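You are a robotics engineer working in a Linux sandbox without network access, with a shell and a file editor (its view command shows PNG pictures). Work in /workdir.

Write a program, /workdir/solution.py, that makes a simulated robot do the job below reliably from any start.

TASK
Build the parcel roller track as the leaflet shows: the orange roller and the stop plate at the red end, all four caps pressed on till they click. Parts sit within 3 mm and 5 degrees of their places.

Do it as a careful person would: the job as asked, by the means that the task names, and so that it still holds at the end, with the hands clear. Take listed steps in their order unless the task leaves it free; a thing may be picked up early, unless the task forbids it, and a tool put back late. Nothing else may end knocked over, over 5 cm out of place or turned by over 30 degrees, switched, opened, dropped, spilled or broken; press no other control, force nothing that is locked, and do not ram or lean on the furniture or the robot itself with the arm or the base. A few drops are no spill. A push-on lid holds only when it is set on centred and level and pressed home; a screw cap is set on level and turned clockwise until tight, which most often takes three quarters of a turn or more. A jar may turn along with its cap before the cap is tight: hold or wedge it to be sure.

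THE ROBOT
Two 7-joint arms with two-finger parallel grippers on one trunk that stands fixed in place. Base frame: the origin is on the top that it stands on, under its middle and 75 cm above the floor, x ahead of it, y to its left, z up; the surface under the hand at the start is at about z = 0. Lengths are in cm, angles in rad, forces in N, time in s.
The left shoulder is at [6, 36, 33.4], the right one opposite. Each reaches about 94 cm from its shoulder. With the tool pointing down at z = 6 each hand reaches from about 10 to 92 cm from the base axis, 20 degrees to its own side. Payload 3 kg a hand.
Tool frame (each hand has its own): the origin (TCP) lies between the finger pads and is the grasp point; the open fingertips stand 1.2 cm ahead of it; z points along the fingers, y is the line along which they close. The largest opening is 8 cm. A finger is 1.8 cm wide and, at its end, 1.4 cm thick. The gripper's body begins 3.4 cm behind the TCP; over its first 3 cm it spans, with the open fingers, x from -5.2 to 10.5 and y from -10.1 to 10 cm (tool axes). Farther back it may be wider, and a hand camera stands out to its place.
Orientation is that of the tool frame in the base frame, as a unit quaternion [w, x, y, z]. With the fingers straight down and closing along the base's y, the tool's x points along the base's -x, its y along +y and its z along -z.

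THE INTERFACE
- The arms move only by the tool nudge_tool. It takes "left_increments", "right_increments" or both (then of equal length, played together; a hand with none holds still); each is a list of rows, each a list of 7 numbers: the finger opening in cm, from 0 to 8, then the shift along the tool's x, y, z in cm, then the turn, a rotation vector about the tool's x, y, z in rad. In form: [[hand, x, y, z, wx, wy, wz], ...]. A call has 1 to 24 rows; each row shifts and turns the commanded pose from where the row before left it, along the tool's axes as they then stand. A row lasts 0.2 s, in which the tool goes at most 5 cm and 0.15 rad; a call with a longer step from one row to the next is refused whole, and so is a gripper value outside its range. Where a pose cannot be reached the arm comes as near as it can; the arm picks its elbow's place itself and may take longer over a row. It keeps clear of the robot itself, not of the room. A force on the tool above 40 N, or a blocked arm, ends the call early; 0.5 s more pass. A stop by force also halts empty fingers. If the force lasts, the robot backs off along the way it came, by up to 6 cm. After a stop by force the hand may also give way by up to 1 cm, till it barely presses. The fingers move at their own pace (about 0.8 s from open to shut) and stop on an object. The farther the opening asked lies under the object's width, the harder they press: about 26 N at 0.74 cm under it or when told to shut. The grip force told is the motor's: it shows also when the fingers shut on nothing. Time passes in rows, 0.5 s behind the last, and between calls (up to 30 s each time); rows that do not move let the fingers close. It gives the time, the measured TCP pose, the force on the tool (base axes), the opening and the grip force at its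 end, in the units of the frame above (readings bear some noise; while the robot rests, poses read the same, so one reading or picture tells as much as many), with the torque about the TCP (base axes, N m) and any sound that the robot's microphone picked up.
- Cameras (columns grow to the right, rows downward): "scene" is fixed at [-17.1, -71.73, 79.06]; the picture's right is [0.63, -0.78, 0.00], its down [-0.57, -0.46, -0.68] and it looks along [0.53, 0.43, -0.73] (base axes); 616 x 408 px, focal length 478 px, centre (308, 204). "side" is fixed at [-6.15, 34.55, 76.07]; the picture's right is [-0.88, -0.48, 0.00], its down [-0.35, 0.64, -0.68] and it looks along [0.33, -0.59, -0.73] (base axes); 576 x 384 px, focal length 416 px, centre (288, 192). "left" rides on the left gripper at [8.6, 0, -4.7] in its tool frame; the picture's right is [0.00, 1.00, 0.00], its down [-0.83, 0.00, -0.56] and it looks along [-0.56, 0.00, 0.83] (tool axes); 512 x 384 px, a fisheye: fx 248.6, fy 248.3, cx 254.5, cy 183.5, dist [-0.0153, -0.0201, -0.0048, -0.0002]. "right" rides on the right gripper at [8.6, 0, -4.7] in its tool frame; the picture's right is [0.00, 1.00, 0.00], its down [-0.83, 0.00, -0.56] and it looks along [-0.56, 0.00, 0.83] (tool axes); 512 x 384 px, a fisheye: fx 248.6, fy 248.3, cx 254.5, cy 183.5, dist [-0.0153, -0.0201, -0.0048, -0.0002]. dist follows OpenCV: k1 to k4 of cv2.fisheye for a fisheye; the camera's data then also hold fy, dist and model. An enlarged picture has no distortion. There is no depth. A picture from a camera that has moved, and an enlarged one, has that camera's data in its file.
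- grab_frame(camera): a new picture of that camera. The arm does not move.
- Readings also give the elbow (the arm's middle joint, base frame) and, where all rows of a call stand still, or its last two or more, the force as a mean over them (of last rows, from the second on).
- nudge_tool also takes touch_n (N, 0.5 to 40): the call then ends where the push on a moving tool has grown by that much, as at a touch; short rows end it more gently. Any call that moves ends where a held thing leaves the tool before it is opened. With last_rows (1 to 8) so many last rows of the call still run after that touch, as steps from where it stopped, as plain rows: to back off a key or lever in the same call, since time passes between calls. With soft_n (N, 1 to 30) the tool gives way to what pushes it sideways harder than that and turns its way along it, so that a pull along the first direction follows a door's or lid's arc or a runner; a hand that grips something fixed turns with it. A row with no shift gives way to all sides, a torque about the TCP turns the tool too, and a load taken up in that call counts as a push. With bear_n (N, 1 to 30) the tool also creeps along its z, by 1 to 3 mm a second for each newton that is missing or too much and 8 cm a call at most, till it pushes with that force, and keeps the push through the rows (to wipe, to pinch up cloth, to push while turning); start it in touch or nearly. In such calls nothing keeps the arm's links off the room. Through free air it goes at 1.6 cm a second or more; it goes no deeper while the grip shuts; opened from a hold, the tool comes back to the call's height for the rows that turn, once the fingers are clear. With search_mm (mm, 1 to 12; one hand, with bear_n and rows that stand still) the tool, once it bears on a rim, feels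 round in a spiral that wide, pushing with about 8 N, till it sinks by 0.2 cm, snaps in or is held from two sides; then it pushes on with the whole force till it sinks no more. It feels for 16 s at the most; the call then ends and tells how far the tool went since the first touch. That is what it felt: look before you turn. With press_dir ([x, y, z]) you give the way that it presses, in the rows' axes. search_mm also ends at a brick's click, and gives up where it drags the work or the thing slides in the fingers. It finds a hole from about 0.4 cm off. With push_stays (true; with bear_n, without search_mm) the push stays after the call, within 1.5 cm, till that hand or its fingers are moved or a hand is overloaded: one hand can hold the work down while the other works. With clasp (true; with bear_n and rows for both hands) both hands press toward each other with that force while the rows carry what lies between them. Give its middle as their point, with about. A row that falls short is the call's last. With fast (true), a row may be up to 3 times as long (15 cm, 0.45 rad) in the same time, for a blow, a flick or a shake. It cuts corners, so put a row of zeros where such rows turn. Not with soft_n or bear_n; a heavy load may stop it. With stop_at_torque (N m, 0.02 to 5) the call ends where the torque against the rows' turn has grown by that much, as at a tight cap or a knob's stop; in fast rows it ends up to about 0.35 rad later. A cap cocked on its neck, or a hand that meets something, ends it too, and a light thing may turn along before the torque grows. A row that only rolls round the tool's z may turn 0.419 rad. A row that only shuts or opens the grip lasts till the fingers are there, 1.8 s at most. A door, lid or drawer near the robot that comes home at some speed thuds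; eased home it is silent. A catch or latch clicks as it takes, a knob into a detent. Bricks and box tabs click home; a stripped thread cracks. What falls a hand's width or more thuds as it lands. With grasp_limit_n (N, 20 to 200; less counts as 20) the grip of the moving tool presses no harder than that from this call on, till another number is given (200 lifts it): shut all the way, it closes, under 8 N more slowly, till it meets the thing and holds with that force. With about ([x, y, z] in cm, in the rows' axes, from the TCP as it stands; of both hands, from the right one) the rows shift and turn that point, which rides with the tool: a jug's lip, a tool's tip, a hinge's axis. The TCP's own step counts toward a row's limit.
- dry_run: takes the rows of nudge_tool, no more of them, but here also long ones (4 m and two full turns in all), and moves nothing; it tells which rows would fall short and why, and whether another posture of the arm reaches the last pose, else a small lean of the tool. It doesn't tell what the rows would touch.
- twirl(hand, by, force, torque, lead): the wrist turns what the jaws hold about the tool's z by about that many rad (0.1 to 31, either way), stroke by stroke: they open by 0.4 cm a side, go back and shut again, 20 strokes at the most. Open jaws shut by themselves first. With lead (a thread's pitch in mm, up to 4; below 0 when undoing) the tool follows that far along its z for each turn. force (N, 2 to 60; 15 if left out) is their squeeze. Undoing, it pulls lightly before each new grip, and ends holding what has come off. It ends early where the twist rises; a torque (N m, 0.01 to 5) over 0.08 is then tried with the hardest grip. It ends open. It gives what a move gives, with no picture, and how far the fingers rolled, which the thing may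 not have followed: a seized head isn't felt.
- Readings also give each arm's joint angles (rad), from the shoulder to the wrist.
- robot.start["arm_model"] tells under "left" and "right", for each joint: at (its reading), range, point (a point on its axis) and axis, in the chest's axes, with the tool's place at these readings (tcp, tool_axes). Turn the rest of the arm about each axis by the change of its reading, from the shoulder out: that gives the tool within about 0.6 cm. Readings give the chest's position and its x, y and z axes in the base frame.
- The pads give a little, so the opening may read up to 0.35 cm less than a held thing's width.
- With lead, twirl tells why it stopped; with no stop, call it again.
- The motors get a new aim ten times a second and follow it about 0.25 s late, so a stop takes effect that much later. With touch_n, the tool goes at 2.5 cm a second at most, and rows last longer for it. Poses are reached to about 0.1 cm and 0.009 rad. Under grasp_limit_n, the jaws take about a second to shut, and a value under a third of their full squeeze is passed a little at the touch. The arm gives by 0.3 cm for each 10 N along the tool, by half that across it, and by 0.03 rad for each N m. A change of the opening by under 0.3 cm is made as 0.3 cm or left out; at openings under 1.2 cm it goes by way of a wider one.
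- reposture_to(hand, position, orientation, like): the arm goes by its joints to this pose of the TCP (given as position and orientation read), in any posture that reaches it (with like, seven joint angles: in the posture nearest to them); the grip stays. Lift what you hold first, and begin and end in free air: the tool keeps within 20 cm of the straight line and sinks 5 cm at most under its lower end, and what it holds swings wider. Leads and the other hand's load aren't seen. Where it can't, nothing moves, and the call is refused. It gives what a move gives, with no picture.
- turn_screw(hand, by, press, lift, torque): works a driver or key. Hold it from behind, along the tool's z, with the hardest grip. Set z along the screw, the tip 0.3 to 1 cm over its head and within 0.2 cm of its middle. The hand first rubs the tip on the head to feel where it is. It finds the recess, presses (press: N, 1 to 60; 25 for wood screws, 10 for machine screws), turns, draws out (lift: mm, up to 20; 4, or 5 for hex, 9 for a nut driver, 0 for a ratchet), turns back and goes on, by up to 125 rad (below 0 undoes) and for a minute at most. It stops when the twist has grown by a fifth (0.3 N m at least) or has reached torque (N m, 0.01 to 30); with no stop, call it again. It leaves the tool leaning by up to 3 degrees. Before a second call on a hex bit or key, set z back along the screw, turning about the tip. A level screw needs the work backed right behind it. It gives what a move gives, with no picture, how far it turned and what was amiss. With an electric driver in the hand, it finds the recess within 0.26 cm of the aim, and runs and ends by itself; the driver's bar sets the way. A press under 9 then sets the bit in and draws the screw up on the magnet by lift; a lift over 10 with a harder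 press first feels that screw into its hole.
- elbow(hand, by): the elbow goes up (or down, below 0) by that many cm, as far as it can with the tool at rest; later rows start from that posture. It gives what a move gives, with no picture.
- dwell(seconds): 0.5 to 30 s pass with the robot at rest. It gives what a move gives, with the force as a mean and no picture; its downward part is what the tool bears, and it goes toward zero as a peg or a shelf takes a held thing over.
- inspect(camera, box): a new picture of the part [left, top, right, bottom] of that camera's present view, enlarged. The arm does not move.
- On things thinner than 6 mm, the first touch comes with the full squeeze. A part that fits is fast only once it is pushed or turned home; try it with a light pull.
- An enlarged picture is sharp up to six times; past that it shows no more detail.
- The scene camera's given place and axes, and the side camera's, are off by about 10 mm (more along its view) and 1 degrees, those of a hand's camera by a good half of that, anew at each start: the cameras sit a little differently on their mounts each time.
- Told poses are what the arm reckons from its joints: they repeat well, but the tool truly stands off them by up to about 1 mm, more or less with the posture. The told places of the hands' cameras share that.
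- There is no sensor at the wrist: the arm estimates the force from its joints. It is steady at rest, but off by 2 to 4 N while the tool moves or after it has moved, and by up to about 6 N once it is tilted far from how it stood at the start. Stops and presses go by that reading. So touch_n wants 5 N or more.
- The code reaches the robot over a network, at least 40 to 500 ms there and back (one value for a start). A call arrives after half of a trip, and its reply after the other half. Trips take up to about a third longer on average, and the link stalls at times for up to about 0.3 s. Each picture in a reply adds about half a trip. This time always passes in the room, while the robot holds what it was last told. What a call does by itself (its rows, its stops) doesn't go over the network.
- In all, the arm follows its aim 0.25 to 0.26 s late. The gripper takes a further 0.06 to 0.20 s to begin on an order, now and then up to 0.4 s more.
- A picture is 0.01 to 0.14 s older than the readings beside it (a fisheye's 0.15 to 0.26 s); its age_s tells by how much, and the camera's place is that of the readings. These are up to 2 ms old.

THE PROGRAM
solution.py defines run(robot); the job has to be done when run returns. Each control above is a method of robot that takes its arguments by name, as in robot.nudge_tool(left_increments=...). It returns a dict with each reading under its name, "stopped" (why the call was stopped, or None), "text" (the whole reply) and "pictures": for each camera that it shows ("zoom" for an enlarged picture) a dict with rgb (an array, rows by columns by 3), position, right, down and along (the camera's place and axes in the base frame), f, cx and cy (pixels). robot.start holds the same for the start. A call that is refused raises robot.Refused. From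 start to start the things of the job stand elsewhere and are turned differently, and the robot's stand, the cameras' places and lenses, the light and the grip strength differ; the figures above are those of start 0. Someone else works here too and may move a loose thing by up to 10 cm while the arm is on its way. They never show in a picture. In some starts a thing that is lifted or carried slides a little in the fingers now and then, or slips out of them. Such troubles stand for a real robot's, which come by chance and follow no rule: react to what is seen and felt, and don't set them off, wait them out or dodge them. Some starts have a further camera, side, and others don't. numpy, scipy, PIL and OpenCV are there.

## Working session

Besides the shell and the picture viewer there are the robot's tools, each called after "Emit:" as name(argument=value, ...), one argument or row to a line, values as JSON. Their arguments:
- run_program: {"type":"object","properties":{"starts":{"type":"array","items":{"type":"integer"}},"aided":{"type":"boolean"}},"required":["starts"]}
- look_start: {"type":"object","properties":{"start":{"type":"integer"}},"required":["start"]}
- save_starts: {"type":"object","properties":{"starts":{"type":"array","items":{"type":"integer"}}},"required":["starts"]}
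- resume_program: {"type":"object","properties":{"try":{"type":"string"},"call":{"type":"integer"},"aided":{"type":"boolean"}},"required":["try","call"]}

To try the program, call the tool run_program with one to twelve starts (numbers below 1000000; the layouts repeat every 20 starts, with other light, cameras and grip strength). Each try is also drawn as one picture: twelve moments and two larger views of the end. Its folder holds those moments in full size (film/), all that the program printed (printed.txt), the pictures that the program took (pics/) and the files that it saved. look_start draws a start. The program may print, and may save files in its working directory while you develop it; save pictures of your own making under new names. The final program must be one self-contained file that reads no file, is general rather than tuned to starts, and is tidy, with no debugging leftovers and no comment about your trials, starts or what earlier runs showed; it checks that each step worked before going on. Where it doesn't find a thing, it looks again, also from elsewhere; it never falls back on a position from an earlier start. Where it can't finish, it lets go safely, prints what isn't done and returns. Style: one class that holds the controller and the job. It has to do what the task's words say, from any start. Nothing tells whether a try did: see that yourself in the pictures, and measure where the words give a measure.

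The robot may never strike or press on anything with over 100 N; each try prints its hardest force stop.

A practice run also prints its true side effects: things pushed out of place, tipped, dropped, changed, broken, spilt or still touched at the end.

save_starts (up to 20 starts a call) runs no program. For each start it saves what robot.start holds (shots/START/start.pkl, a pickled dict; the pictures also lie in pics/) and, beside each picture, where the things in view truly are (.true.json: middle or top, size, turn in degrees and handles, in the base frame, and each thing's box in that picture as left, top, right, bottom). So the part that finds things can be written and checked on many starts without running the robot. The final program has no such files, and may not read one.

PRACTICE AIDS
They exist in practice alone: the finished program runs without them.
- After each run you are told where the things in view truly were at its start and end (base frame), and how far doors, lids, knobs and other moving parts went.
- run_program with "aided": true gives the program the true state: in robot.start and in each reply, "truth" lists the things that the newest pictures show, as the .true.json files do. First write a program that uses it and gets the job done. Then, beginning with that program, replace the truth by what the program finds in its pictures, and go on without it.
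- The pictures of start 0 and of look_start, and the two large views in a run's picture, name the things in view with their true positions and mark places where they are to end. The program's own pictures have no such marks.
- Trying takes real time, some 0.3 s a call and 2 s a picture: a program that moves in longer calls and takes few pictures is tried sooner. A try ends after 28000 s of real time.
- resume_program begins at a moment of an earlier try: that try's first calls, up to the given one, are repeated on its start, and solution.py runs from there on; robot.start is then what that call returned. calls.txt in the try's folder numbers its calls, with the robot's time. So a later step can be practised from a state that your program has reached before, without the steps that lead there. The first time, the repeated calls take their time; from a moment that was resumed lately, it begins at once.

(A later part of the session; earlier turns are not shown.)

View /workdir/v/a.png

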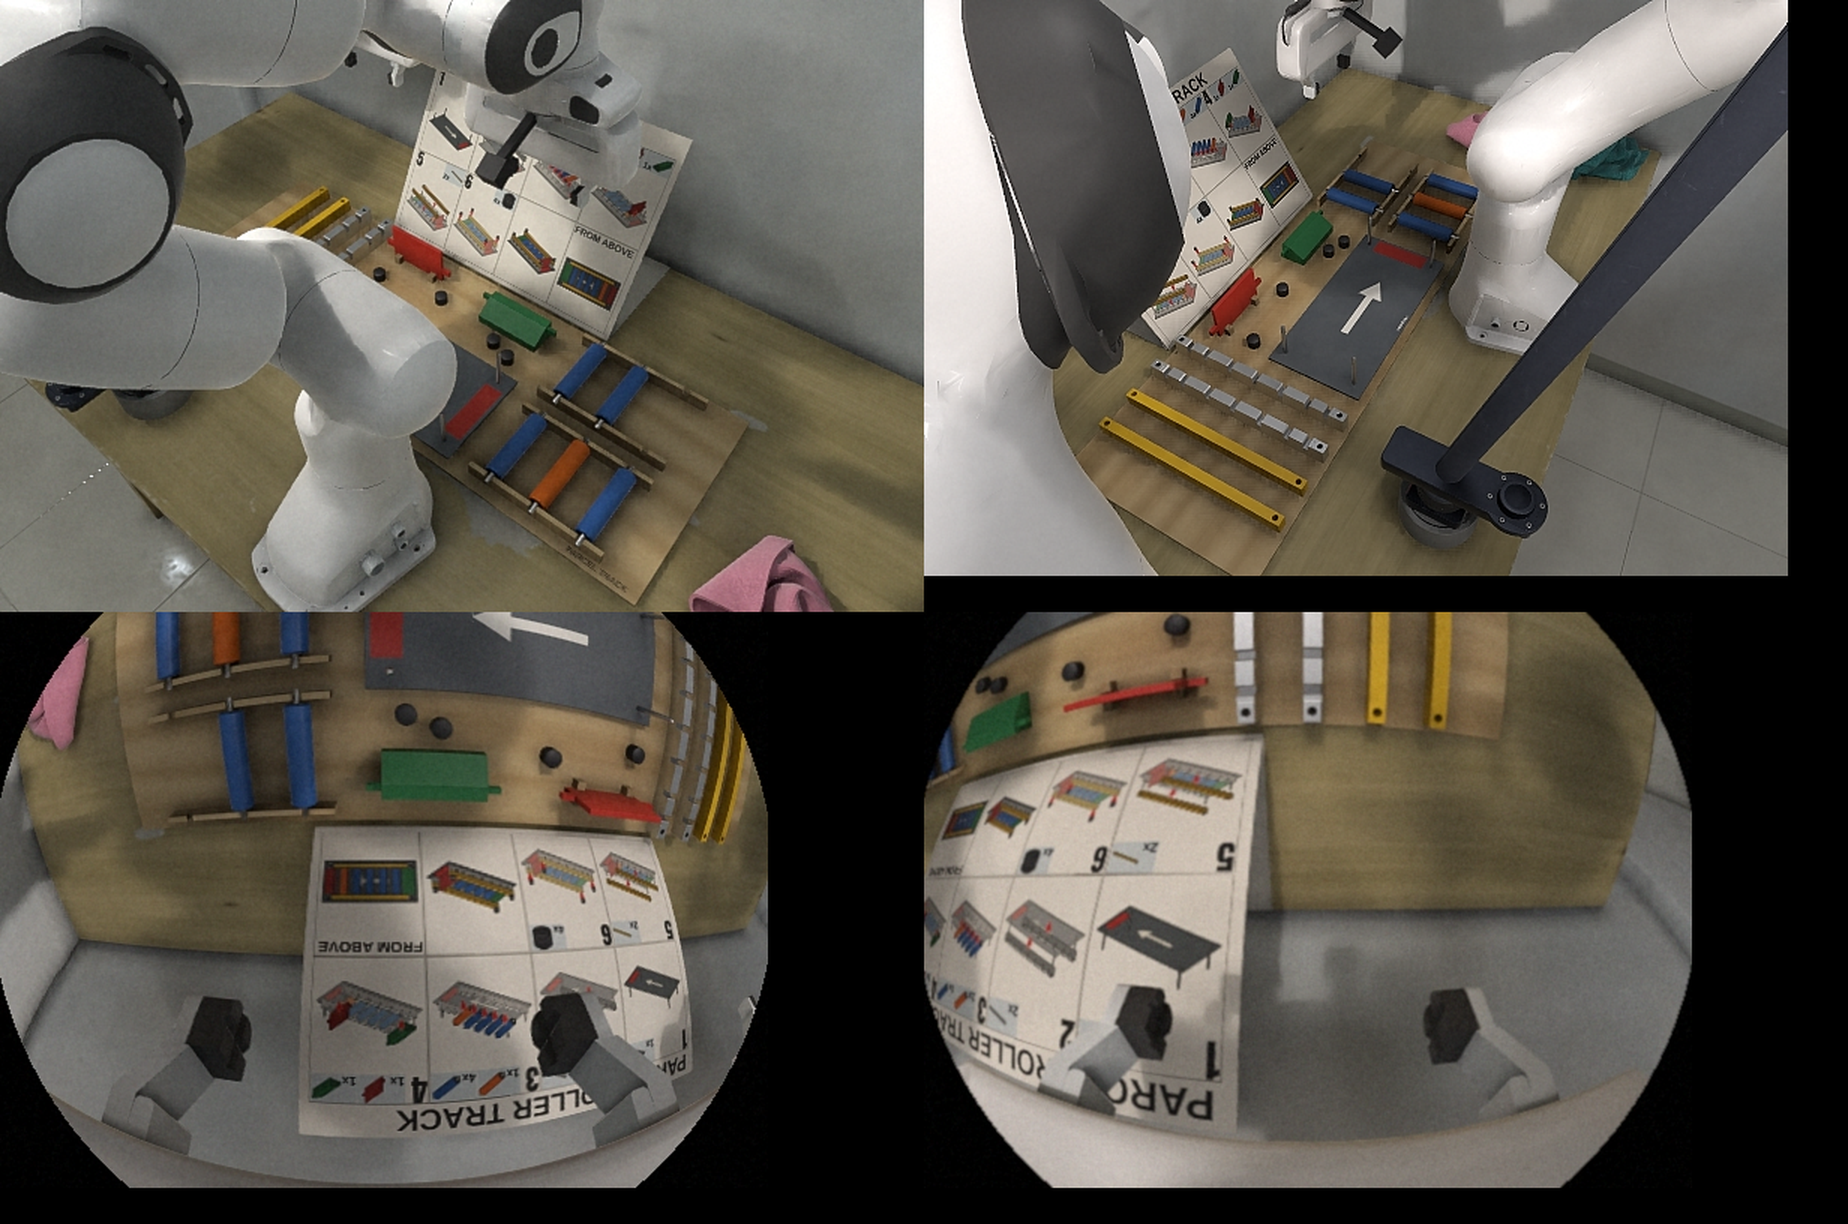

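View /workdir/v/b.png

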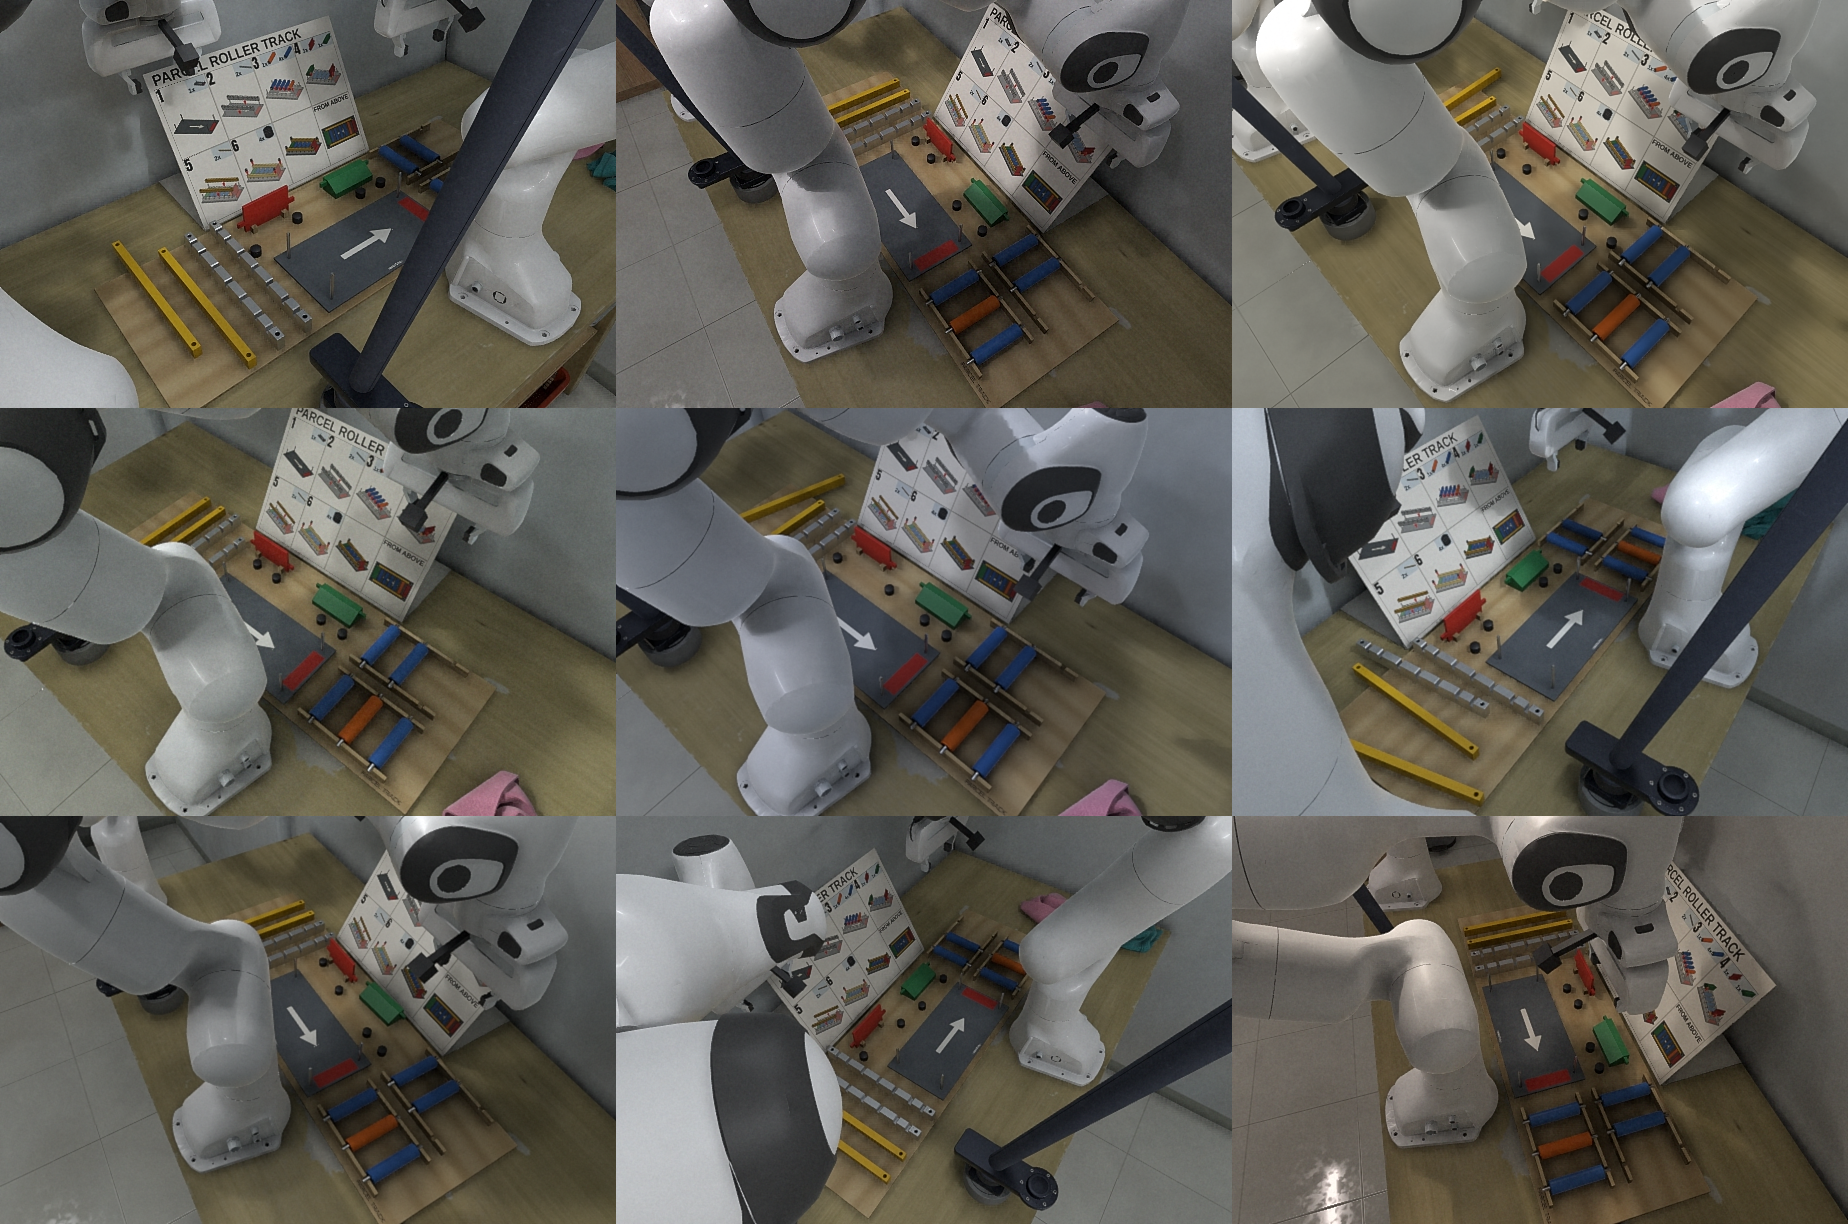

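```bash
cd /workdir && python3 -c "
import json,glob,pickle
ref=None
for i in range(20):
    T={}
    for f in glob.glob('/workdir/shots/%d/pics/*.true.json'%i):
        for t in json.load(open(f))['things']:
            T[(t['name'],tuple(t['centre']))]=t
    print('==',i,len(T))
    for k in sorted(T):
        t=T[k]
        if ref is None or k not in ref or any(w in t['name'] for w in ['rail','bar','cap']):
            print('   ',t['name'],t['centre'][:2],t['yaw'],t['tilt'], t['foot_top_z'],end=';')
    print()
    if ref is None: ref=T
"

```

```text
== 0 16
    blue roller [22.4, -58.6] -90.0 90 [0.6, 3.6];    blue roller [22.4, -45.6] -90.0 90 [0.6, 3.6];    blue roller [37.2, -52.1] -90.0 90 [0.6, 3.6];    blue roller [37.2, -45.6] -90.0 90 [0.6, 3.6];    green ramp [39.2, -33.0] 0.0 0 [0.6, 3.7];    orange brake roller [22.4, -52.1] -90.0 90 [0.6, 3.6];    push cap [33.6, -35.8] 94.0 0 [0.6, 2.3];    push cap [34.8, -32.5] -90.0 0 [0.6, 2.3];    push cap [34.8, -10.0] -90.0 0 [0.6, 2.3];    push cap [36.8, -21.0] 55.0 0 [0.6, 2.3];    red stop plate [40.3, -13.5] 0.0 0 [0.8, 7.0];    slotted rail [29.8, -4.0] 0.0 0 [0.6, 3.4];    slotted rail [29.8, 1.2] 0.0 0 [0.6, 3.4];    track leaflet [55.2, -24.0] -90.0 0 [0.0, 26.5];    yellow guide bar [29.8, 6.4] 0.0 0 [0.6, 2.8];    yellow guide bar [29.8, 11.6] 0.0 0 [0.6, 2.8];
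== 1 16
    push cap [34.4, -7.0] -178.0 0 [0.6, 2.3];    push cap [34.8, -38.0] -90.0 0 [0.6, 2.3];    push cap [34.8, -32.5] -90.0 0 [0.6, 2.3];    push cap [36.8, -18.1] 14.0 0 [0.6, 2.3];    slotted rail [29.8, -4.0] 0.0 0 [0.6, 3.4];    slotted rail [29.8, 1.2] 0.0 0 [0.6, 3.4];    yellow guide bar [29.8, 6.4] 0.0 0 [0.6, 2.8];    yellow guide bar [36.4, 11.9] 1.0 0 [0.6, 2.8];
== 2 16
    push cap [34.1, -29.8] 69.0 0 [0.6, 2.3];    push cap [34.8, -38.0] -90.0 0 [0.6, 2.3];    push cap [36.7, -8.8] 163.0 0 [0.6, 2.3];    push cap [36.8, -15.5] 1.0 0 [0.6, 2.3];    slotted rail [29.8, -4.0] 0.0 0 [0.6, 3.4];    slotted rail [29.8, 1.2] 0.0 0 [0.6, 3.4];    yellow guide bar [29.8, 6.4] 0.0 0 [0.6, 2.8];    yellow guide bar [29.8, 11.6] 0.0 0 [0.6, 2.8];
== 3 16
    push cap [33.8, -41.0] -150.0 0 [0.6, 2.3];    push cap [33.8, -8.0] 114.0 0 [0.6, 2.3];    push cap [34.8, -32.5] -90.0 0 [0.6, 2.3];    push cap [34.8, -15.5] -90.0 0 [0.6, 2.3];    slotted rail [29.8, -4.0] 0.0 0 [0.6, 3.4];    slotted rail [29.8, 1.2] 0.0 0 [0.6, 3.4];    yellow guide bar [29.8, 6.4] 0.0 0 [0.6, 2.8];    yellow guide bar [38.1, 13.0] 5.0 0 [0.6, 2.8];
== 4 16
    push cap [34.8, -38.0] -90.0 0 [0.6, 2.3];    push cap [34.8, -32.5] -90.0 0 [0.6, 2.3];    push cap [36.9, -18.0] 5.0 0 [0.6, 2.3];    push cap [37.1, -12.0] 76.0 0 [0.6, 2.3];    slotted rail [25.3, -4.9] 179.0 0 [0.6, 3.4];    slotted rail [29.8, 1.2] 0.0 0 [0.6, 3.4];    yellow guide bar [29.8, 6.4] 0.0 0 [0.6, 2.8];    yellow guide bar [29.8, 11.6] 0.0 0 [0.6, 2.8];
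== 5 16
    push cap [34.8, -38.0] -90.0 0 [0.6, 2.3];    push cap [34.8, -32.5] -90.0 0 [0.6, 2.3];    push cap [34.9, -8.0] -111.0 0 [0.6, 2.3];    push cap [35.8, -22.2] -65.0 0 [0.6, 2.3];    slotted rail [29.8, -4.0] 0.0 0 [0.6, 3.4];    slotted rail [29.8, 1.2] 0.0 0 [0.6, 3.4];    yellow guide bar [29.8, 6.4] 0.0 0 [0.6, 2.8];    yellow guide bar [39.8, 13.2] 165.0 0 [0.6, 2.8];
== 6 16
    push cap [34.8, -38.0] -90.0 0 [0.6, 2.3];    push cap [34.8, -32.5] -90.0 0 [0.6, 2.3];    push cap [34.8, -10.0] -90.0 0 [0.6, 2.3];    push cap [36.4, -15.9] -11.0 0 [0.6, 2.3];    slotted rail [29.8, -4.0] 0.0 0 [0.6, 3.4];    slotted rail [38.0, 1.1] -176.0 0 [0.6, 3.4];    yellow guide bar [28.7, 15.5] 12.0 0 [0.6, 2.8];    yellow guide bar [34.5, 6.7] 178.0 0 [0.6, 2.8];
== 7 16
    green ramp [41.6, -27.9] 6.0 0 [0.6, 3.7];    push cap [34.8, -38.0] -90.0 0 [0.6, 2.3];    push cap [34.8, -32.5] -90.0 0 [0.6, 2.3];    push cap [36.0, -19.3] -54.0 0 [0.6, 2.3];    push cap [37.5, -9.7] 93.0 0 [0.6, 2.3];    slotted rail [29.8, -4.0] 0.0 0 [0.6, 3.4];    slotted rail [29.8, 1.2] 0.0 0 [0.6, 3.4];    yellow guide bar [29.8, 6.4] 0.0 0 [0.6, 2.8];    yellow guide bar [29.8, 11.6] 0.0 0 [0.6, 2.8];
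== 8 16
    push cap [34.3, -27.3] 156.0 0 [0.6, 2.3];    push cap [34.8, -38.0] -90.0 0 [0.6, 2.3];    push cap [35.5, -19.9] -60.0 0 [0.6, 2.3];    push cap [37.1, -7.5] 19.0 0 [0.6, 2.3];    slotted rail [29.8, -4.0] 0.0 0 [0.6, 3.4];    slotted rail [29.8, 1.2] 0.0 0 [0.6, 3.4];    yellow guide bar [29.8, 6.4] 0.0 0 [0.6, 2.8];    yellow guide bar [29.8, 11.6] 0.0 0 [0.6, 2.8];
== 9 16
    push cap [34.8, -38.0] -90.0 0 [0.6, 2.3];    push cap [34.8, -32.5] -90.0 0 [0.6, 2.3];    push cap [35.5, -15.0] -41.0 0 [0.6, 2.3];    push cap [36.4, -20.4] 85.0 0 [0.6, 2.3];    slotted rail [29.8, -4.0] 0.0 0 [0.6, 3.4];    slotted rail [29.8, 1.2] 0.0 0 [0.6, 3.4];    yellow guide bar [29.8, 6.4] 0.0 0 [0.6, 2.8];    yellow guide bar [29.8, 11.6] 0.0 0 [0.6, 2.8];
== 10 16
    push cap [34.8, -38.0] -90.0 0 [0.6, 2.3];    push cap [34.8, -32.5] -90.0 0 [0.6, 2.3];    push cap [34.8, -15.5] -90.0 0 [0.6, 2.3];    push cap [34.8, -11.9] 176.0 0 [0.6, 2.3];    slotted rail [29.8, -4.0] 0.0 0 [0.6, 3.4];    slotted rail [29.8, 1.2] 0.0 0 [0.6, 3.4];    yellow guide bar [29.8, 6.4] 0.0 0 [0.6, 2.8];    yellow guide bar [29.8, 11.6] 0.0 0 [0.6, 2.8];
== 11 16
    push cap [34.8, -38.0] -90.0 0 [0.6, 2.3];    push cap [34.8, -32.5] -90.0 0 [0.6, 2.3];    push cap [34.8, -15.5] -90.0 0 [0.6, 2.3];    push cap [37.1, -11.1] -38.0 0 [0.6, 2.3];    slotted rail [29.8, -4.0] 0.0 0 [0.6, 3.4];    slotted rail [29.8, 1.2] 0.0 0 [0.6, 3.4];    yellow guide bar [29.8, 6.4] 0.0 0 [0.6, 2.8];    yellow guide bar [35.0, 14.6] -6.0 0 [0.6, 2.8];
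== 12 16
    push cap [34.8, -38.0] -90.0 0 [0.6, 2.3];    push cap [34.8, -32.5] -90.0 0 [0.6, 2.3];    push cap [35.4, -18.5] -4.0 0 [0.6, 2.3];    push cap [35.9, -12.4] -156.0 0 [0.6, 2.3];    slotted rail [29.8, -4.0] 0.0 0 [0.6, 3.4];    slotted rail [29.8, 1.2] 0.0 0 [0.6, 3.4];    yellow guide bar [29.8, 6.4] 0.0 0 [0.6, 2.8];    yellow guide bar [29.8, 11.6] 0.0 0 [0.6, 2.8];
== 13 16
    push cap [33.7, -34.5] 75.0 0 [0.6, 2.3];    push cap [34.2, -17.0] 171.0 0 [0.6, 2.3];    push cap [34.8, -38.0] -90.0 0 [0.6, 2.3];    push cap [34.8, -10.0] -90.0 0 [0.6, 2.3];    slotted rail [29.8, -4.0] 0.0 0 [0.6, 3.4];    slotted rail [29.8, 1.2] 0.0 0 [0.6, 3.4];    yellow guide bar [29.6, 14.4] 172.0 0 [0.6, 2.8];    yellow guide bar [29.8, 6.4] 0.0 0 [0.6, 2.8];
== 14 16
    push cap [33.7, -30.2] -171.0 0 [0.6, 2.3];    push cap [34.8, -38.0] -90.0 0 [0.6, 2.3];    push cap [34.8, -15.5] -90.0 0 [0.6, 2.3];    push cap [34.8, -10.0] -90.0 0 [0.6, 2.3];    slotted rail [29.8, -4.0] 0.0 0 [0.6, 3.4];    slotted rail [29.8, 1.2] 0.0 0 [0.6, 3.4];    yellow guide bar [29.8, 6.4] 0.0 0 [0.6, 2.8];    yellow guide bar [38.8, 15.0] 7.0 0 [0.6, 2.8];
== 15 16
    push cap [33.9, -32.9] -157.0 0 [0.6, 2.3];    push cap [34.0, -9.4] -173.0 0 [0.6, 2.3];    push cap [34.8, -38.0] -90.0 0 [0.6, 2.3];    push cap [34.8, -15.5] -90.0 0 [0.6, 2.3];    slotted rail [27.4, -3.3] 176.0 0 [0.6, 3.4];    slotted rail [29.8, 1.2] 0.0 0 [0.6, 3.4];    yellow guide bar [29.8, 6.4] 0.0 0 [0.6, 2.8];    yellow guide bar [32.9, 9.8] 177.0 0 [0.6, 2.8];
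== 16 16
    push cap [34.1, -11.9] 5.0 0 [0.6, 2.3];    push cap [34.2, -17.6] -154.0 0 [0.6, 2.3];    push cap [34.8, -38.0] -90.0 0 [0.6, 2.3];    push cap [34.8, -32.5] -90.0 0 [0.6, 2.3];    slotted rail [29.8, -4.0] 0.0 0 [0.6, 3.4];    slotted rail [29.8, 1.2] 0.0 0 [0.6, 3.4];    track leaflet [55.4, -23.1] -90.0 0 [0.0, 26.5];    yellow guide bar [29.8, 6.4] 0.0 0 [0.6, 2.8];    yellow guide bar [32.3, 15.3] 26.0 0 [0.6, 2.8];
== 17 16
    push cap [33.8, -38.1] -144.0 0 [0.6, 2.3];    push cap [34.8, -32.5] -90.0 0 [0.6, 2.3];    push cap [34.8, -10.0] -90.0 0 [0.6, 2.3];    push cap [36.6, -16.3] 66.0 0 [0.6, 2.3];    slotted rail [29.8, -4.0] 0.0 0 [0.6, 3.4];    slotted rail [29.8, 1.2] 0.0 0 [0.6, 3.4];    yellow guide bar [29.8, 6.4] 0.0 0 [0.6, 2.8];    yellow guide bar [31.8, 13.5] 12.0 0 [0.6, 2.8];
== 18 16
    push cap [34.1, -40.1] 41.0 0 [0.6, 2.3];    push cap [34.8, -32.5] -90.0 0 [0.6, 2.3];    push cap [34.8, -15.5] -90.0 0 [0.6, 2.3];    push cap [34.8, -10.0] -90.0 0 [0.6, 2.3];    slotted rail [29.8, -4.0] 0.0 0 [0.6, 3.4];    slotted rail [29.8, 1.2] 0.0 0 [0.6, 3.4];    yellow guide bar [29.8, 11.6] 0.0 0 [0.6, 2.8];    yellow guide bar [32.4, 7.4] -174.0 0 [0.6, 2.8];
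== 19 16
    push cap [34.2, -39.4] 128.0 0 [0.6, 2.3];    push cap [34.3, -29.8] -22.0 0 [0.6, 2.3];    push cap [35.6, -21.3] -2.0 0 [0.6, 2.3];    push cap [36.7, -12.6] 138.0 0 [0.6, 2.3];    slotted rail [29.8, -4.0] 0.0 0 [0.6, 3.4];    slotted rail [29.8, 1.2] 0.0 0 [0.6, 3.4];    yellow guide bar [29.8, 6.4] 0.0 0 [0.6, 2.8];    yellow guide bar [29.8, 11.6] 0.0 0 [0.6, 2.8];
```

Emit:
look_start(
  start=5,
)

```text
clock: 0.0
left_position: [48.47, -1.12, 25.96]
left_orientation: [0.0, 0.0, 1.0, 0.0]
left_contact_force: [0.0, 0.0, 0.0]
left_torque: [0.0, 0.0, 0.0]
left_opening: 8.0
left_grip_force: 0.2
left_joint angles: [0.634, 0.129, 0.086, 2.103, -0.014, 0.911, 0.728]
left_elbow: [15.4, 28.19, 63.7]
right_position: [40.13, -52.65, 24.85]
right_orientation: [0.0, -0.001, 1.0, 0.0]
right_contact_force: [0.0, 0.0, 0.0]
right_torque: [0.0, 0.0, 0.0]
right_opening: 8.0
right_grip_force: 0.1
right_joint angles: [-0.501, -0.394, 0.049, 2.716, 0.024, 0.819, -0.475]
right_elbow: [2.19, -33.51, 65.71]
chest position: [-0.01, 0.01, 33.4]
chest axes: [[1.0, 0.0, 0.0], [0.0, 1.0, 0.0], [0.0, 0.0, 1.0]]
pictures: runs/002_start5/pics/000_scene.png, runs/002_start5/pics/000_right.png, runs/002_start5/pics/000_left.png, runs/002_start5/pics/000_side.png
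```

View /workdir/runs/002_start5/pics/000_side.png

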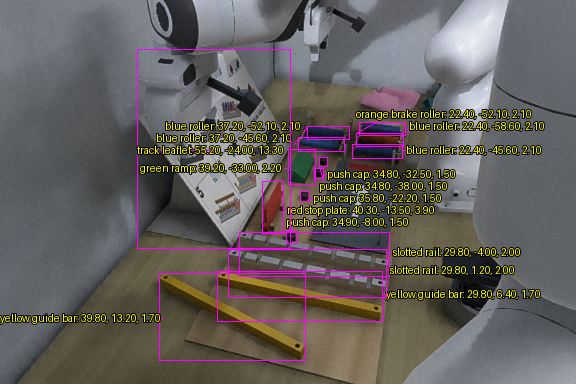

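```bash
cd /workdir && python3 -c "
from PIL import Image
import os
def mont(files,out,cols,sc=1):
    ims=[Image.open(f).convert('RGB') for f in files]
    w=max(i.width for i in ims);h=max(i.height for i in ims)
    M=Image.new('RGB',(w*cols,h*((len(ims)+cols-1)//cols)))
    for k,i in enumerate(ims): M.paste(i,((k%cols)*w,(k//cols)*h))
    M=M.resize((int(M.width*sc),int(M.height*sc)),Image.LANCZOS);M.save(out)
mont(['shots/%d/pics/000_side.png'%i for i in range(1,10)],'v/b.png',3)
"
```

```text
(no output)
```

View /workdir/v/b.png

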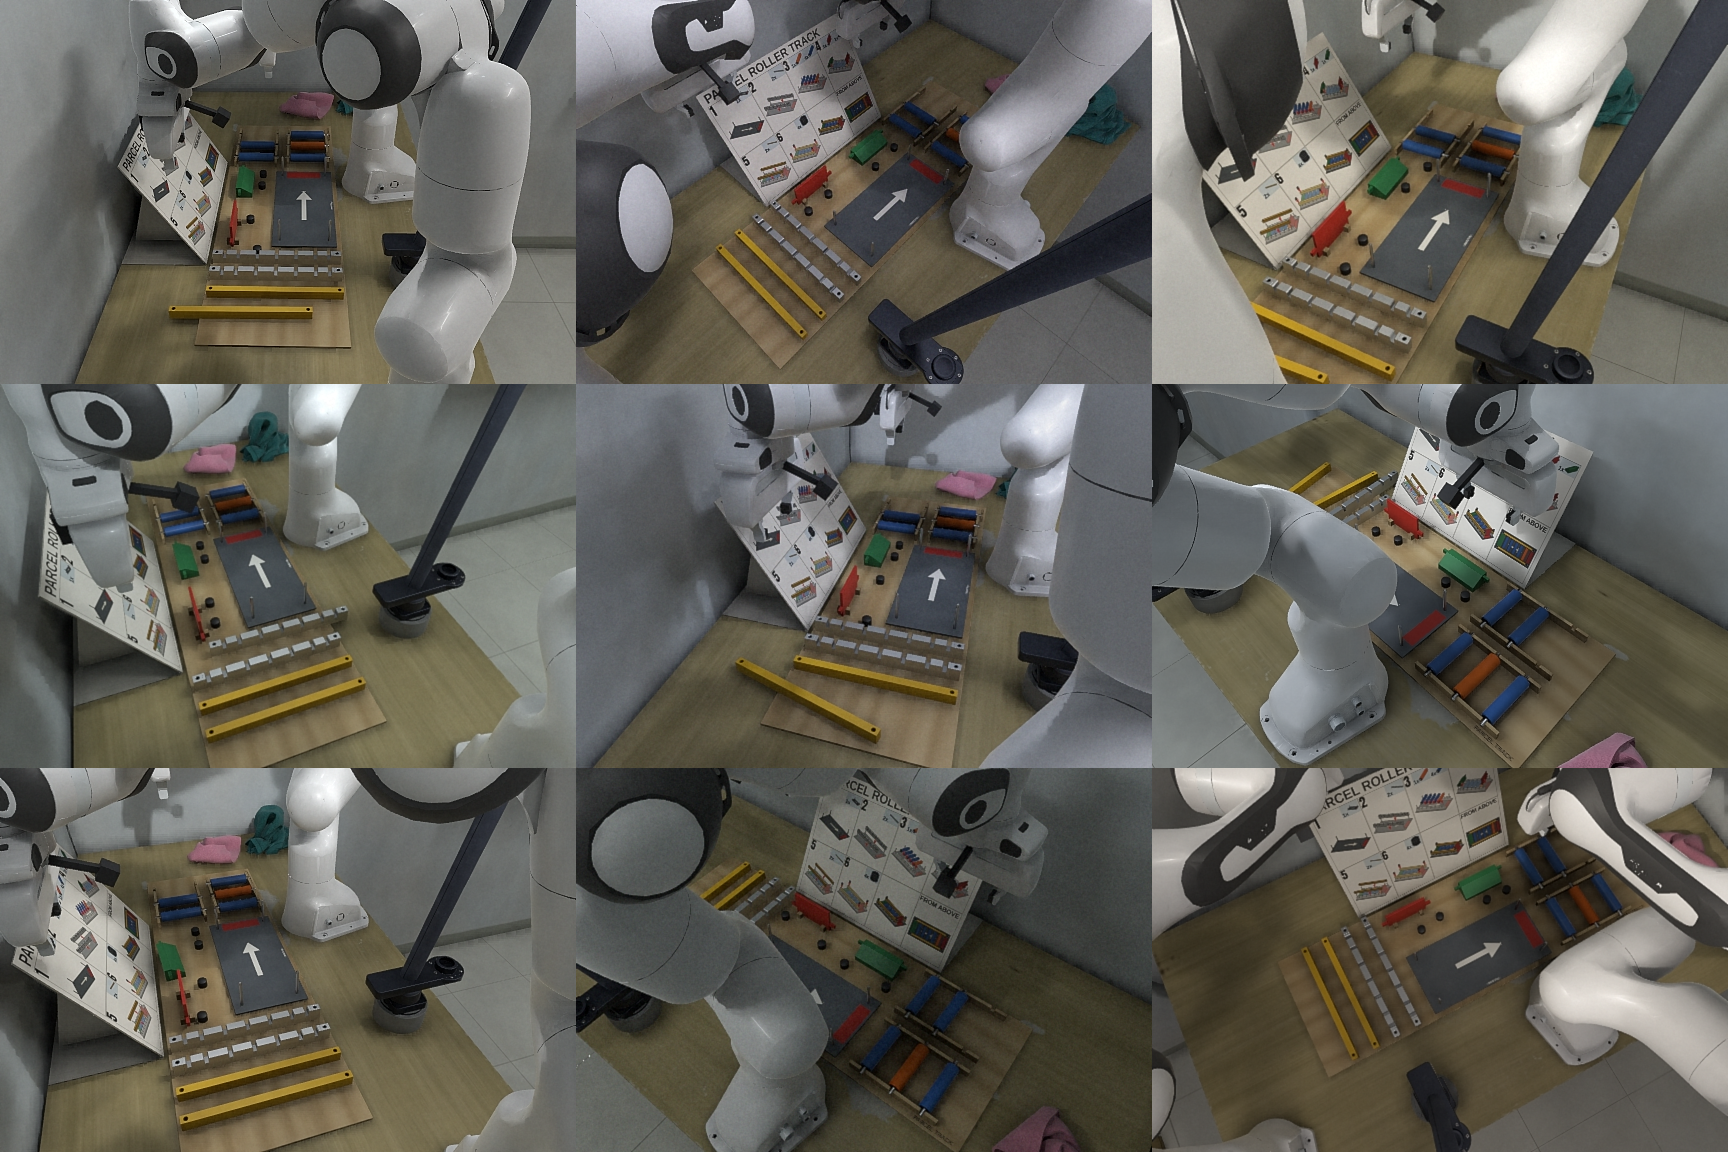

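```bash
cd /workdir && cat > lib0.py <<'EOF'
import numpy as np, cv2, pickle, time
from scipy.spatial.transform import Rotation as Rot
def qR(q): return Rot.from_quat([q[1],q[2],q[3],q[0]]).as_matrix()
def Rq(R):
    q=Rot.from_matrix(R).as_quat(); return [float(q[3]),float(q[0]),float(q[1]),float(q[2])]
DOWN=np.diag([-1.,1,-1])
def ori(yaw=0,pitch=0,roll=0):
    return Rot.from_euler('z',yaw,degrees=True).as_matrix()@Rot.from_euler('y',pitch,degrees=True).as_matrix()@Rot.from_euler('x',roll,degrees=True).as_matrix()@DOWN
class Dev:
    def __init__(s,robot):
        s.r=robot; s.last=robot.start; s.n=0; s.op={'left':8,'right':8}
    def pose(s,h): return np.array(s.last[h+'_position']),qR(s.last[h+'_orientation'])
    def rows(s,h,p,R,step=4.0,ang=0.14):
        p0,R0=s.pose(h); p=np.array(p,float)
        rv=Rot.from_matrix(R0.T@R).as_rotvec()
        n=int(max(1,np.ceil(np.linalg.norm(p-p0)/step),np.ceil(np.linalg.norm(rv)/ang)))
        out=[];Rc=R0
        for i in range(n):
            d=Rc.T@((p-p0)/n)
            out.append([s.op[h]]+[float(x) for x in d]+[float(x) for x in rv/n]); Rc=Rc@Rot.from_rotvec(rv/n).as_matrix()
        return out
    def go(s,h,p,R,step=4.0,**k):
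        rows=s.rows(h,p,R,step)
        for i in range(0,len(rows),24):
            s.last=s.r.nudge_tool(**{h+'_increments':rows[i:i+24]},**k)
            if s.last['stopped']: break
        pp,RR=s.pose(h)
        print('go',h,np.round(p,2),'err',np.round(pp-p,2),np.round(Rot.from_matrix(RR@R.T).as_rotvec(),3),s.last['stopped'],s.last[h+'_joint angles'],s.last[h+'_contact_force'],list(s.last['pictures']),s.last['clock'])
    def shot(s,cam,name,box=None):
        r=s.r.grab_frame(camera=cam) if box is None else s.r.inspect(camera=cam,box=box)
        pic=r['pictures']['zoom' if box is not None else cam]
        pic=dict(pic); 
        for h in ('left','right'): pic[h+'_pose']=s.pose(h)
        pickle.dump(pic,open(name+'.pkl','wb'))
        cv2.imwrite(name+'.png',pic['rgb'][:,:,::-1])
        print('shot',name,pic['rgb'].shape,pic['f'],r.get('clock'))
        return r
EOF
cat lib0.py > solution.py; cat >> solution.py <<'EOF'
def run(robot):
    d=Dev(robot)
    d.go('left',[35,20,30],ori(0))
    print(d.last['text']); print(d.last.keys())
    d.go('right',[40,-24,24],ori(0,-15))
    r=d.shot('right','leaf')
    print(r['text']); print(r.keys())
    r=d.shot('right','leafz',[100,60,412,300])
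    print(r['text']); print(r.keys(), {k:v for k,v in r['pictures']['zoom'].items() if k!='rgb'})
    for i,(x,y) in enumerate([(60,40),(190,40),(320,40),(60,170),(190,170),(320,170)]):
        d.shot('right','leafz%d'%i,[x,y,x+140,y+140])
    d.go('right',[36,-24,24],ori(0,20))
    d.shot('right','base')
    d.shot('scene','scene')
    d.shot('side','side')
EOF
```

```text
(no output)
```

Emit:
run_program(
  starts=[0],
  aided=true,
)

```text
start 0: the program ran to its end; ended at 7 s after 14 calls; force stops 0; side effects: none; picture: runs/003_start0/film.png
truly, at the start (base frame, cm): slotted rail middle [29.8, -4.0, 2.0], turned 0.0 degrees; yellow guide bar middle [29.8, 6.4, 1.7], turned 0.0 degrees; slotted rail middle [29.8, 1.2, 2.0], turned 0.0 degrees; yellow guide bar middle [29.8, 11.6, 1.7], turned 0.0 degrees; blue roller middle [22.4, -45.6, 2.1], turned -90.0 degrees; blue roller middle [22.4, -58.6, 2.1], turned -90.0 degrees; blue roller middle [37.2, -45.6, 2.1], turned -90.0 degrees; blue roller middle [37.2, -52.1, 2.1], turned -90.0 degrees; orange brake roller middle [22.4, -52.1, 2.1], turned -90.0 degrees; red stop plate middle [40.3, -13.5, 3.9], turned 0.0 degrees; green ramp middle [39.2, -33.0, 2.2], turned 0.0 degrees; push cap middle [34.8, -10.0, 1.5], turned -90.0 degrees; push cap middle [36.8, -21.0, 1.5], turned 55.0 degrees; push cap middle [34.8, -32.5, 1.5], turned -90.0 degrees; push cap middle [33.6, -35.8, 1.5], turned 94.0 degrees; track leaflet middle [55.2, -24.0, 13.3], turned -90.0 degrees
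truly, at the end (base frame, cm): slotted rail middle [29.8, -4.0, 2.0], turned 0.0 degrees; yellow guide bar middle [29.8, 6.4, 1.7], turned 0.0 degrees; slotted rail middle [29.8, 1.2, 2.0], turned 0.0 degrees; yellow guide bar middle [29.8, 11.6, 1.7], turned 0.0 degrees; blue roller middle [22.4, -45.6, 2.1], turned -90.0 degrees; blue roller middle [22.4, -58.6, 2.1], turned -90.0 degrees; blue roller middle [37.2, -45.6, 2.1], turned -90.0 degrees; blue roller middle [37.2, -52.1, 2.1], turned -90.0 degrees; orange brake roller middle [22.4, -52.1, 2.1], turned -90.0 degrees; red stop plate middle [40.3, -13.5, 3.9], turned 0.0 degrees; green ramp middle [39.2, -33.0, 2.2], turned 0.0 degrees; push cap middle [34.8, -10.0, 1.5], turned -90.0 degrees; push cap middle [36.8, -21.0, 1.5], turned 55.0 degrees; push cap middle [34.8, -32.5, 1.5], turned -90.0 degrees; push cap middle [33.6, -35.8, 1.5], turned 94.0 degrees; track leaflet middle [55.2, -24.0, 13.3], turned -90.0 degrees
 20 30] err [-0.04 -0.02 -0.04] [-0.004 -0.002  0.   ] None [0.515, -0.661, -0.01, 2.775, -0.005, 1.025, 0.51] [-1.5, 0.8, 0.3] [] 1.8
clock: 1.8
left_position: [34.96, 19.98, 29.96]
left_orientation: [0.001, 0.0, 1.0, -0.002]
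left_contact_force: [-1.5, 0.8, 0.3]
left_torque: [0.15, -0.09, 0.04]
left_opening: 8.01
left_grip_force: 0.1
left_joint angles: [0.515, -0.661, -0.01, 2.775, -0.005, 1.025, 0.51]
left_elbow: [-5.18, 42.4, 63.42]
right_position: [36.92, -37.75, 31.4]
right_orientation: [-0.001, 0.0, 1.0, -0.001]
right_contact_force: [0.0, -1.0, -0.9]
right_torque: [-0.08, 0.06, 0.02]
right_opening: 8.01
right_grip_force: 0.1
right_joint angles: [-0.038, -0.761, -0.016, 2.796, -0.014, 1.108, -0.044]
right_elbow: [-9.8, -35.49, 62.0]
left joints allow a turn about the tool's z of: [5.061, -2.269]
chest position: [0.01, -0.0, 33.4]
chest axes: [[1.0, 0.0001, 0.0], [-0.0001, 1.0, 0.0], [0.0, 0.0, 1.0]]
dict_keys(['stopped', 'text', 'clock', 'left_position', 'left_orientation', 'left_contact_force', 'left_torque', 'left_opening', 'left_grip_force', 'left_joint angles', 'left_elbow', 'right_position', 'right_orientation', 'right_contact_force', 'right_torque', 'right_opening', 'right_grip_force', 'right_joint angles', 'right_elbow', "left joints allow a turn about the tool's z of", 'chest position', 'chest axes', 'truth', 'pictures'])
go right [ 40 -24  24] err [-0.03 -0.01 -0.02] [-0.004  0.005 -0.001] None [0.124, -0.569, 0.291, 2.946, 0.115, 0.51, 0.297] [-1.0, -1.1, -0.3] [] 3.3
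shot leaf (384, 512, 3) 248.6 None
taken
dict_keys(['stopped', 'text', 'taken', 'truth', 'pictures'])
shot leafz (512, 512, 3) 306.2 None
1.23 times; it has an f, cx and cy of its own
dict_keys(['stopped', 'text', '1.23 times; it has an f, cx and cy of its own', 'truth', 'pictures']) {'position': array([ 30.47, -24.09,  26.41]), 'right': array([6.e-04, 1.e+00, 6.e-04]), 'down': array([ 0.6527, -0.0009,  0.7576]), 'along': array([ 0.7576, -0.    , -0.6527]), 'f': 306.2, 'cx': 252.2, 'cy': 263.1, 'age_s': 0.182}
shot leafz0 (512, 512, 3) 476.0 None
shot leafz1 (512, 512, 3) 761.2 None
shot leafz2 (512, 512, 3) 427.5 None
shot leafz3 (512, 512, 3) 514.0 None
shot leafz4 (512, 512, 3) 795.8 None
shot leafz5 (512, 512, 3) 466.7 None
go right [ 36 -24  24] err [ 0.03 -0.03  0.02] [ 0.004 -0.005 -0.001] None [0.148, -0.37, 0.173, 2.665, 0.18, 1.176, 0.202] [0.3, 1.1, -1.0] [] 6.4
shot base (384, 512, 3) 248.6 None
shot scene (408, 616, 3) 478.0 None
shot side (384, 576, 3) 416.4 None
```

```bash
cd /workdir && ls runs/003_start0 runs/003_start0/* && cat runs/003_start0/calls.txt && cat > mont.py <<'EOF'
import sys
from PIL import Image
def mont(files,out,cols,sc=1):
    ims=[Image.open(f).convert('RGB') for f in files]
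    w=max(i.width for i in ims);h=max(i.height for i in ims)
    M=Image.new('RGB',(w*cols,h*((len(ims)+cols-1)//cols)))
    for k,i in enumerate(ims): M.paste(i,((k%cols)*w,(k//cols)*h))
    if sc!=1: M=M.resize((int(M.width*sc),int(M.height*sc)),Image.LANCZOS)
    M.save(out)
if __name__=='__main__':
    mont(sys.argv[4:],sys.argv[1],int(sys.argv[2]),float(sys.argv[3]))
EOF
```

```text
runs/003_start0/base.pkl
runs/003_start0/base.png
runs/003_start0/calls.txt
runs/003_start0/film.png
runs/003_start0/leaf.pkl
runs/003_start0/leaf.png
runs/003_start0/leafz.pkl
runs/003_start0/leafz.png
runs/003_start0/leafz0.pkl
runs/003_start0/leafz0.png
runs/003_start0/leafz1.pkl
runs/003_start0/leafz1.png
runs/003_start0/leafz2.pkl
runs/003_start0/leafz2.png
runs/003_start0/leafz3.pkl
runs/003_start0/leafz3.png
runs/003_start0/leafz4.pkl
runs/003_start0/leafz4.png
runs/003_start0/leafz5.pkl
runs/003_start0/leafz5.png
runs/003_start0/printed.txt
runs/003_start0/scene.pkl
runs/003_start0/scene.png
runs/003_start0/side.pkl
runs/003_start0/side.png
runs/003_start0/solution.py

runs/003_start0:
base.pkl
base.png
calls.txt
film
film.png
leaf.pkl
leaf.png
leafz.pkl
leafz.png
leafz0.pkl
leafz0.png
leafz1.pkl
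leafz1.png
leafz2.pkl
leafz2.png
leafz3.pkl
leafz3.png
leafz4.pkl
leafz4.png
leafz5.pkl
leafz5.png
pics
printed.txt
scene.pkl
scene.png
side.pkl
side.png
solution.py

runs/003_start0/film:
00_0s.png
01_0s.png
02_6s.png
03_6s.png
04_6s.png
05_6s.png
06_7s.png
07_7s.png
08_7s.png
09_7s.png
10_7s.png
11_7s.png

runs/003_start0/pics:
000_left.json
000_left.png
000_right.json
000_right.png
000_scene.json
000_scene.png
000_side.json
000_side.png
003_right.json
003_right.png
004_zoom.json
004_zoom.png
005_zoom.json
005_zoom.png
006_zoom.json
006_zoom.png
007_zoom.json
007_zoom.png
008_zoom.json
008_zoom.png
009_zoom.json
009_zoom.png
010_zoom.json
010_zoom.png
013_right.json
013_right.png
014_scene.json
014_scene.png
015_side.json
015_side.png
1 1.8 s nudge_tool
2 3.3 s nudge_tool
3 3.4 s grab_frame
4 3.6 s inspect
5 3.8 s inspect
6 4.0 s inspect
7 4.2 s inspect
8 4.4 s inspect
9 4.6 s inspect
10 4.7 s inspect
11 6.4 s nudge_tool
12 6.5 s grab_frame
13 6.7 s grab_frame
14 6.9 s grab_frame
```

```bash
cd /workdir/runs/003_start0 && python3 ../../mont.py ../../v/a.png 3 1.1 leaf.png leafz.png base.png leafz1.png scene.png side.png
```

```text
(no output)
```

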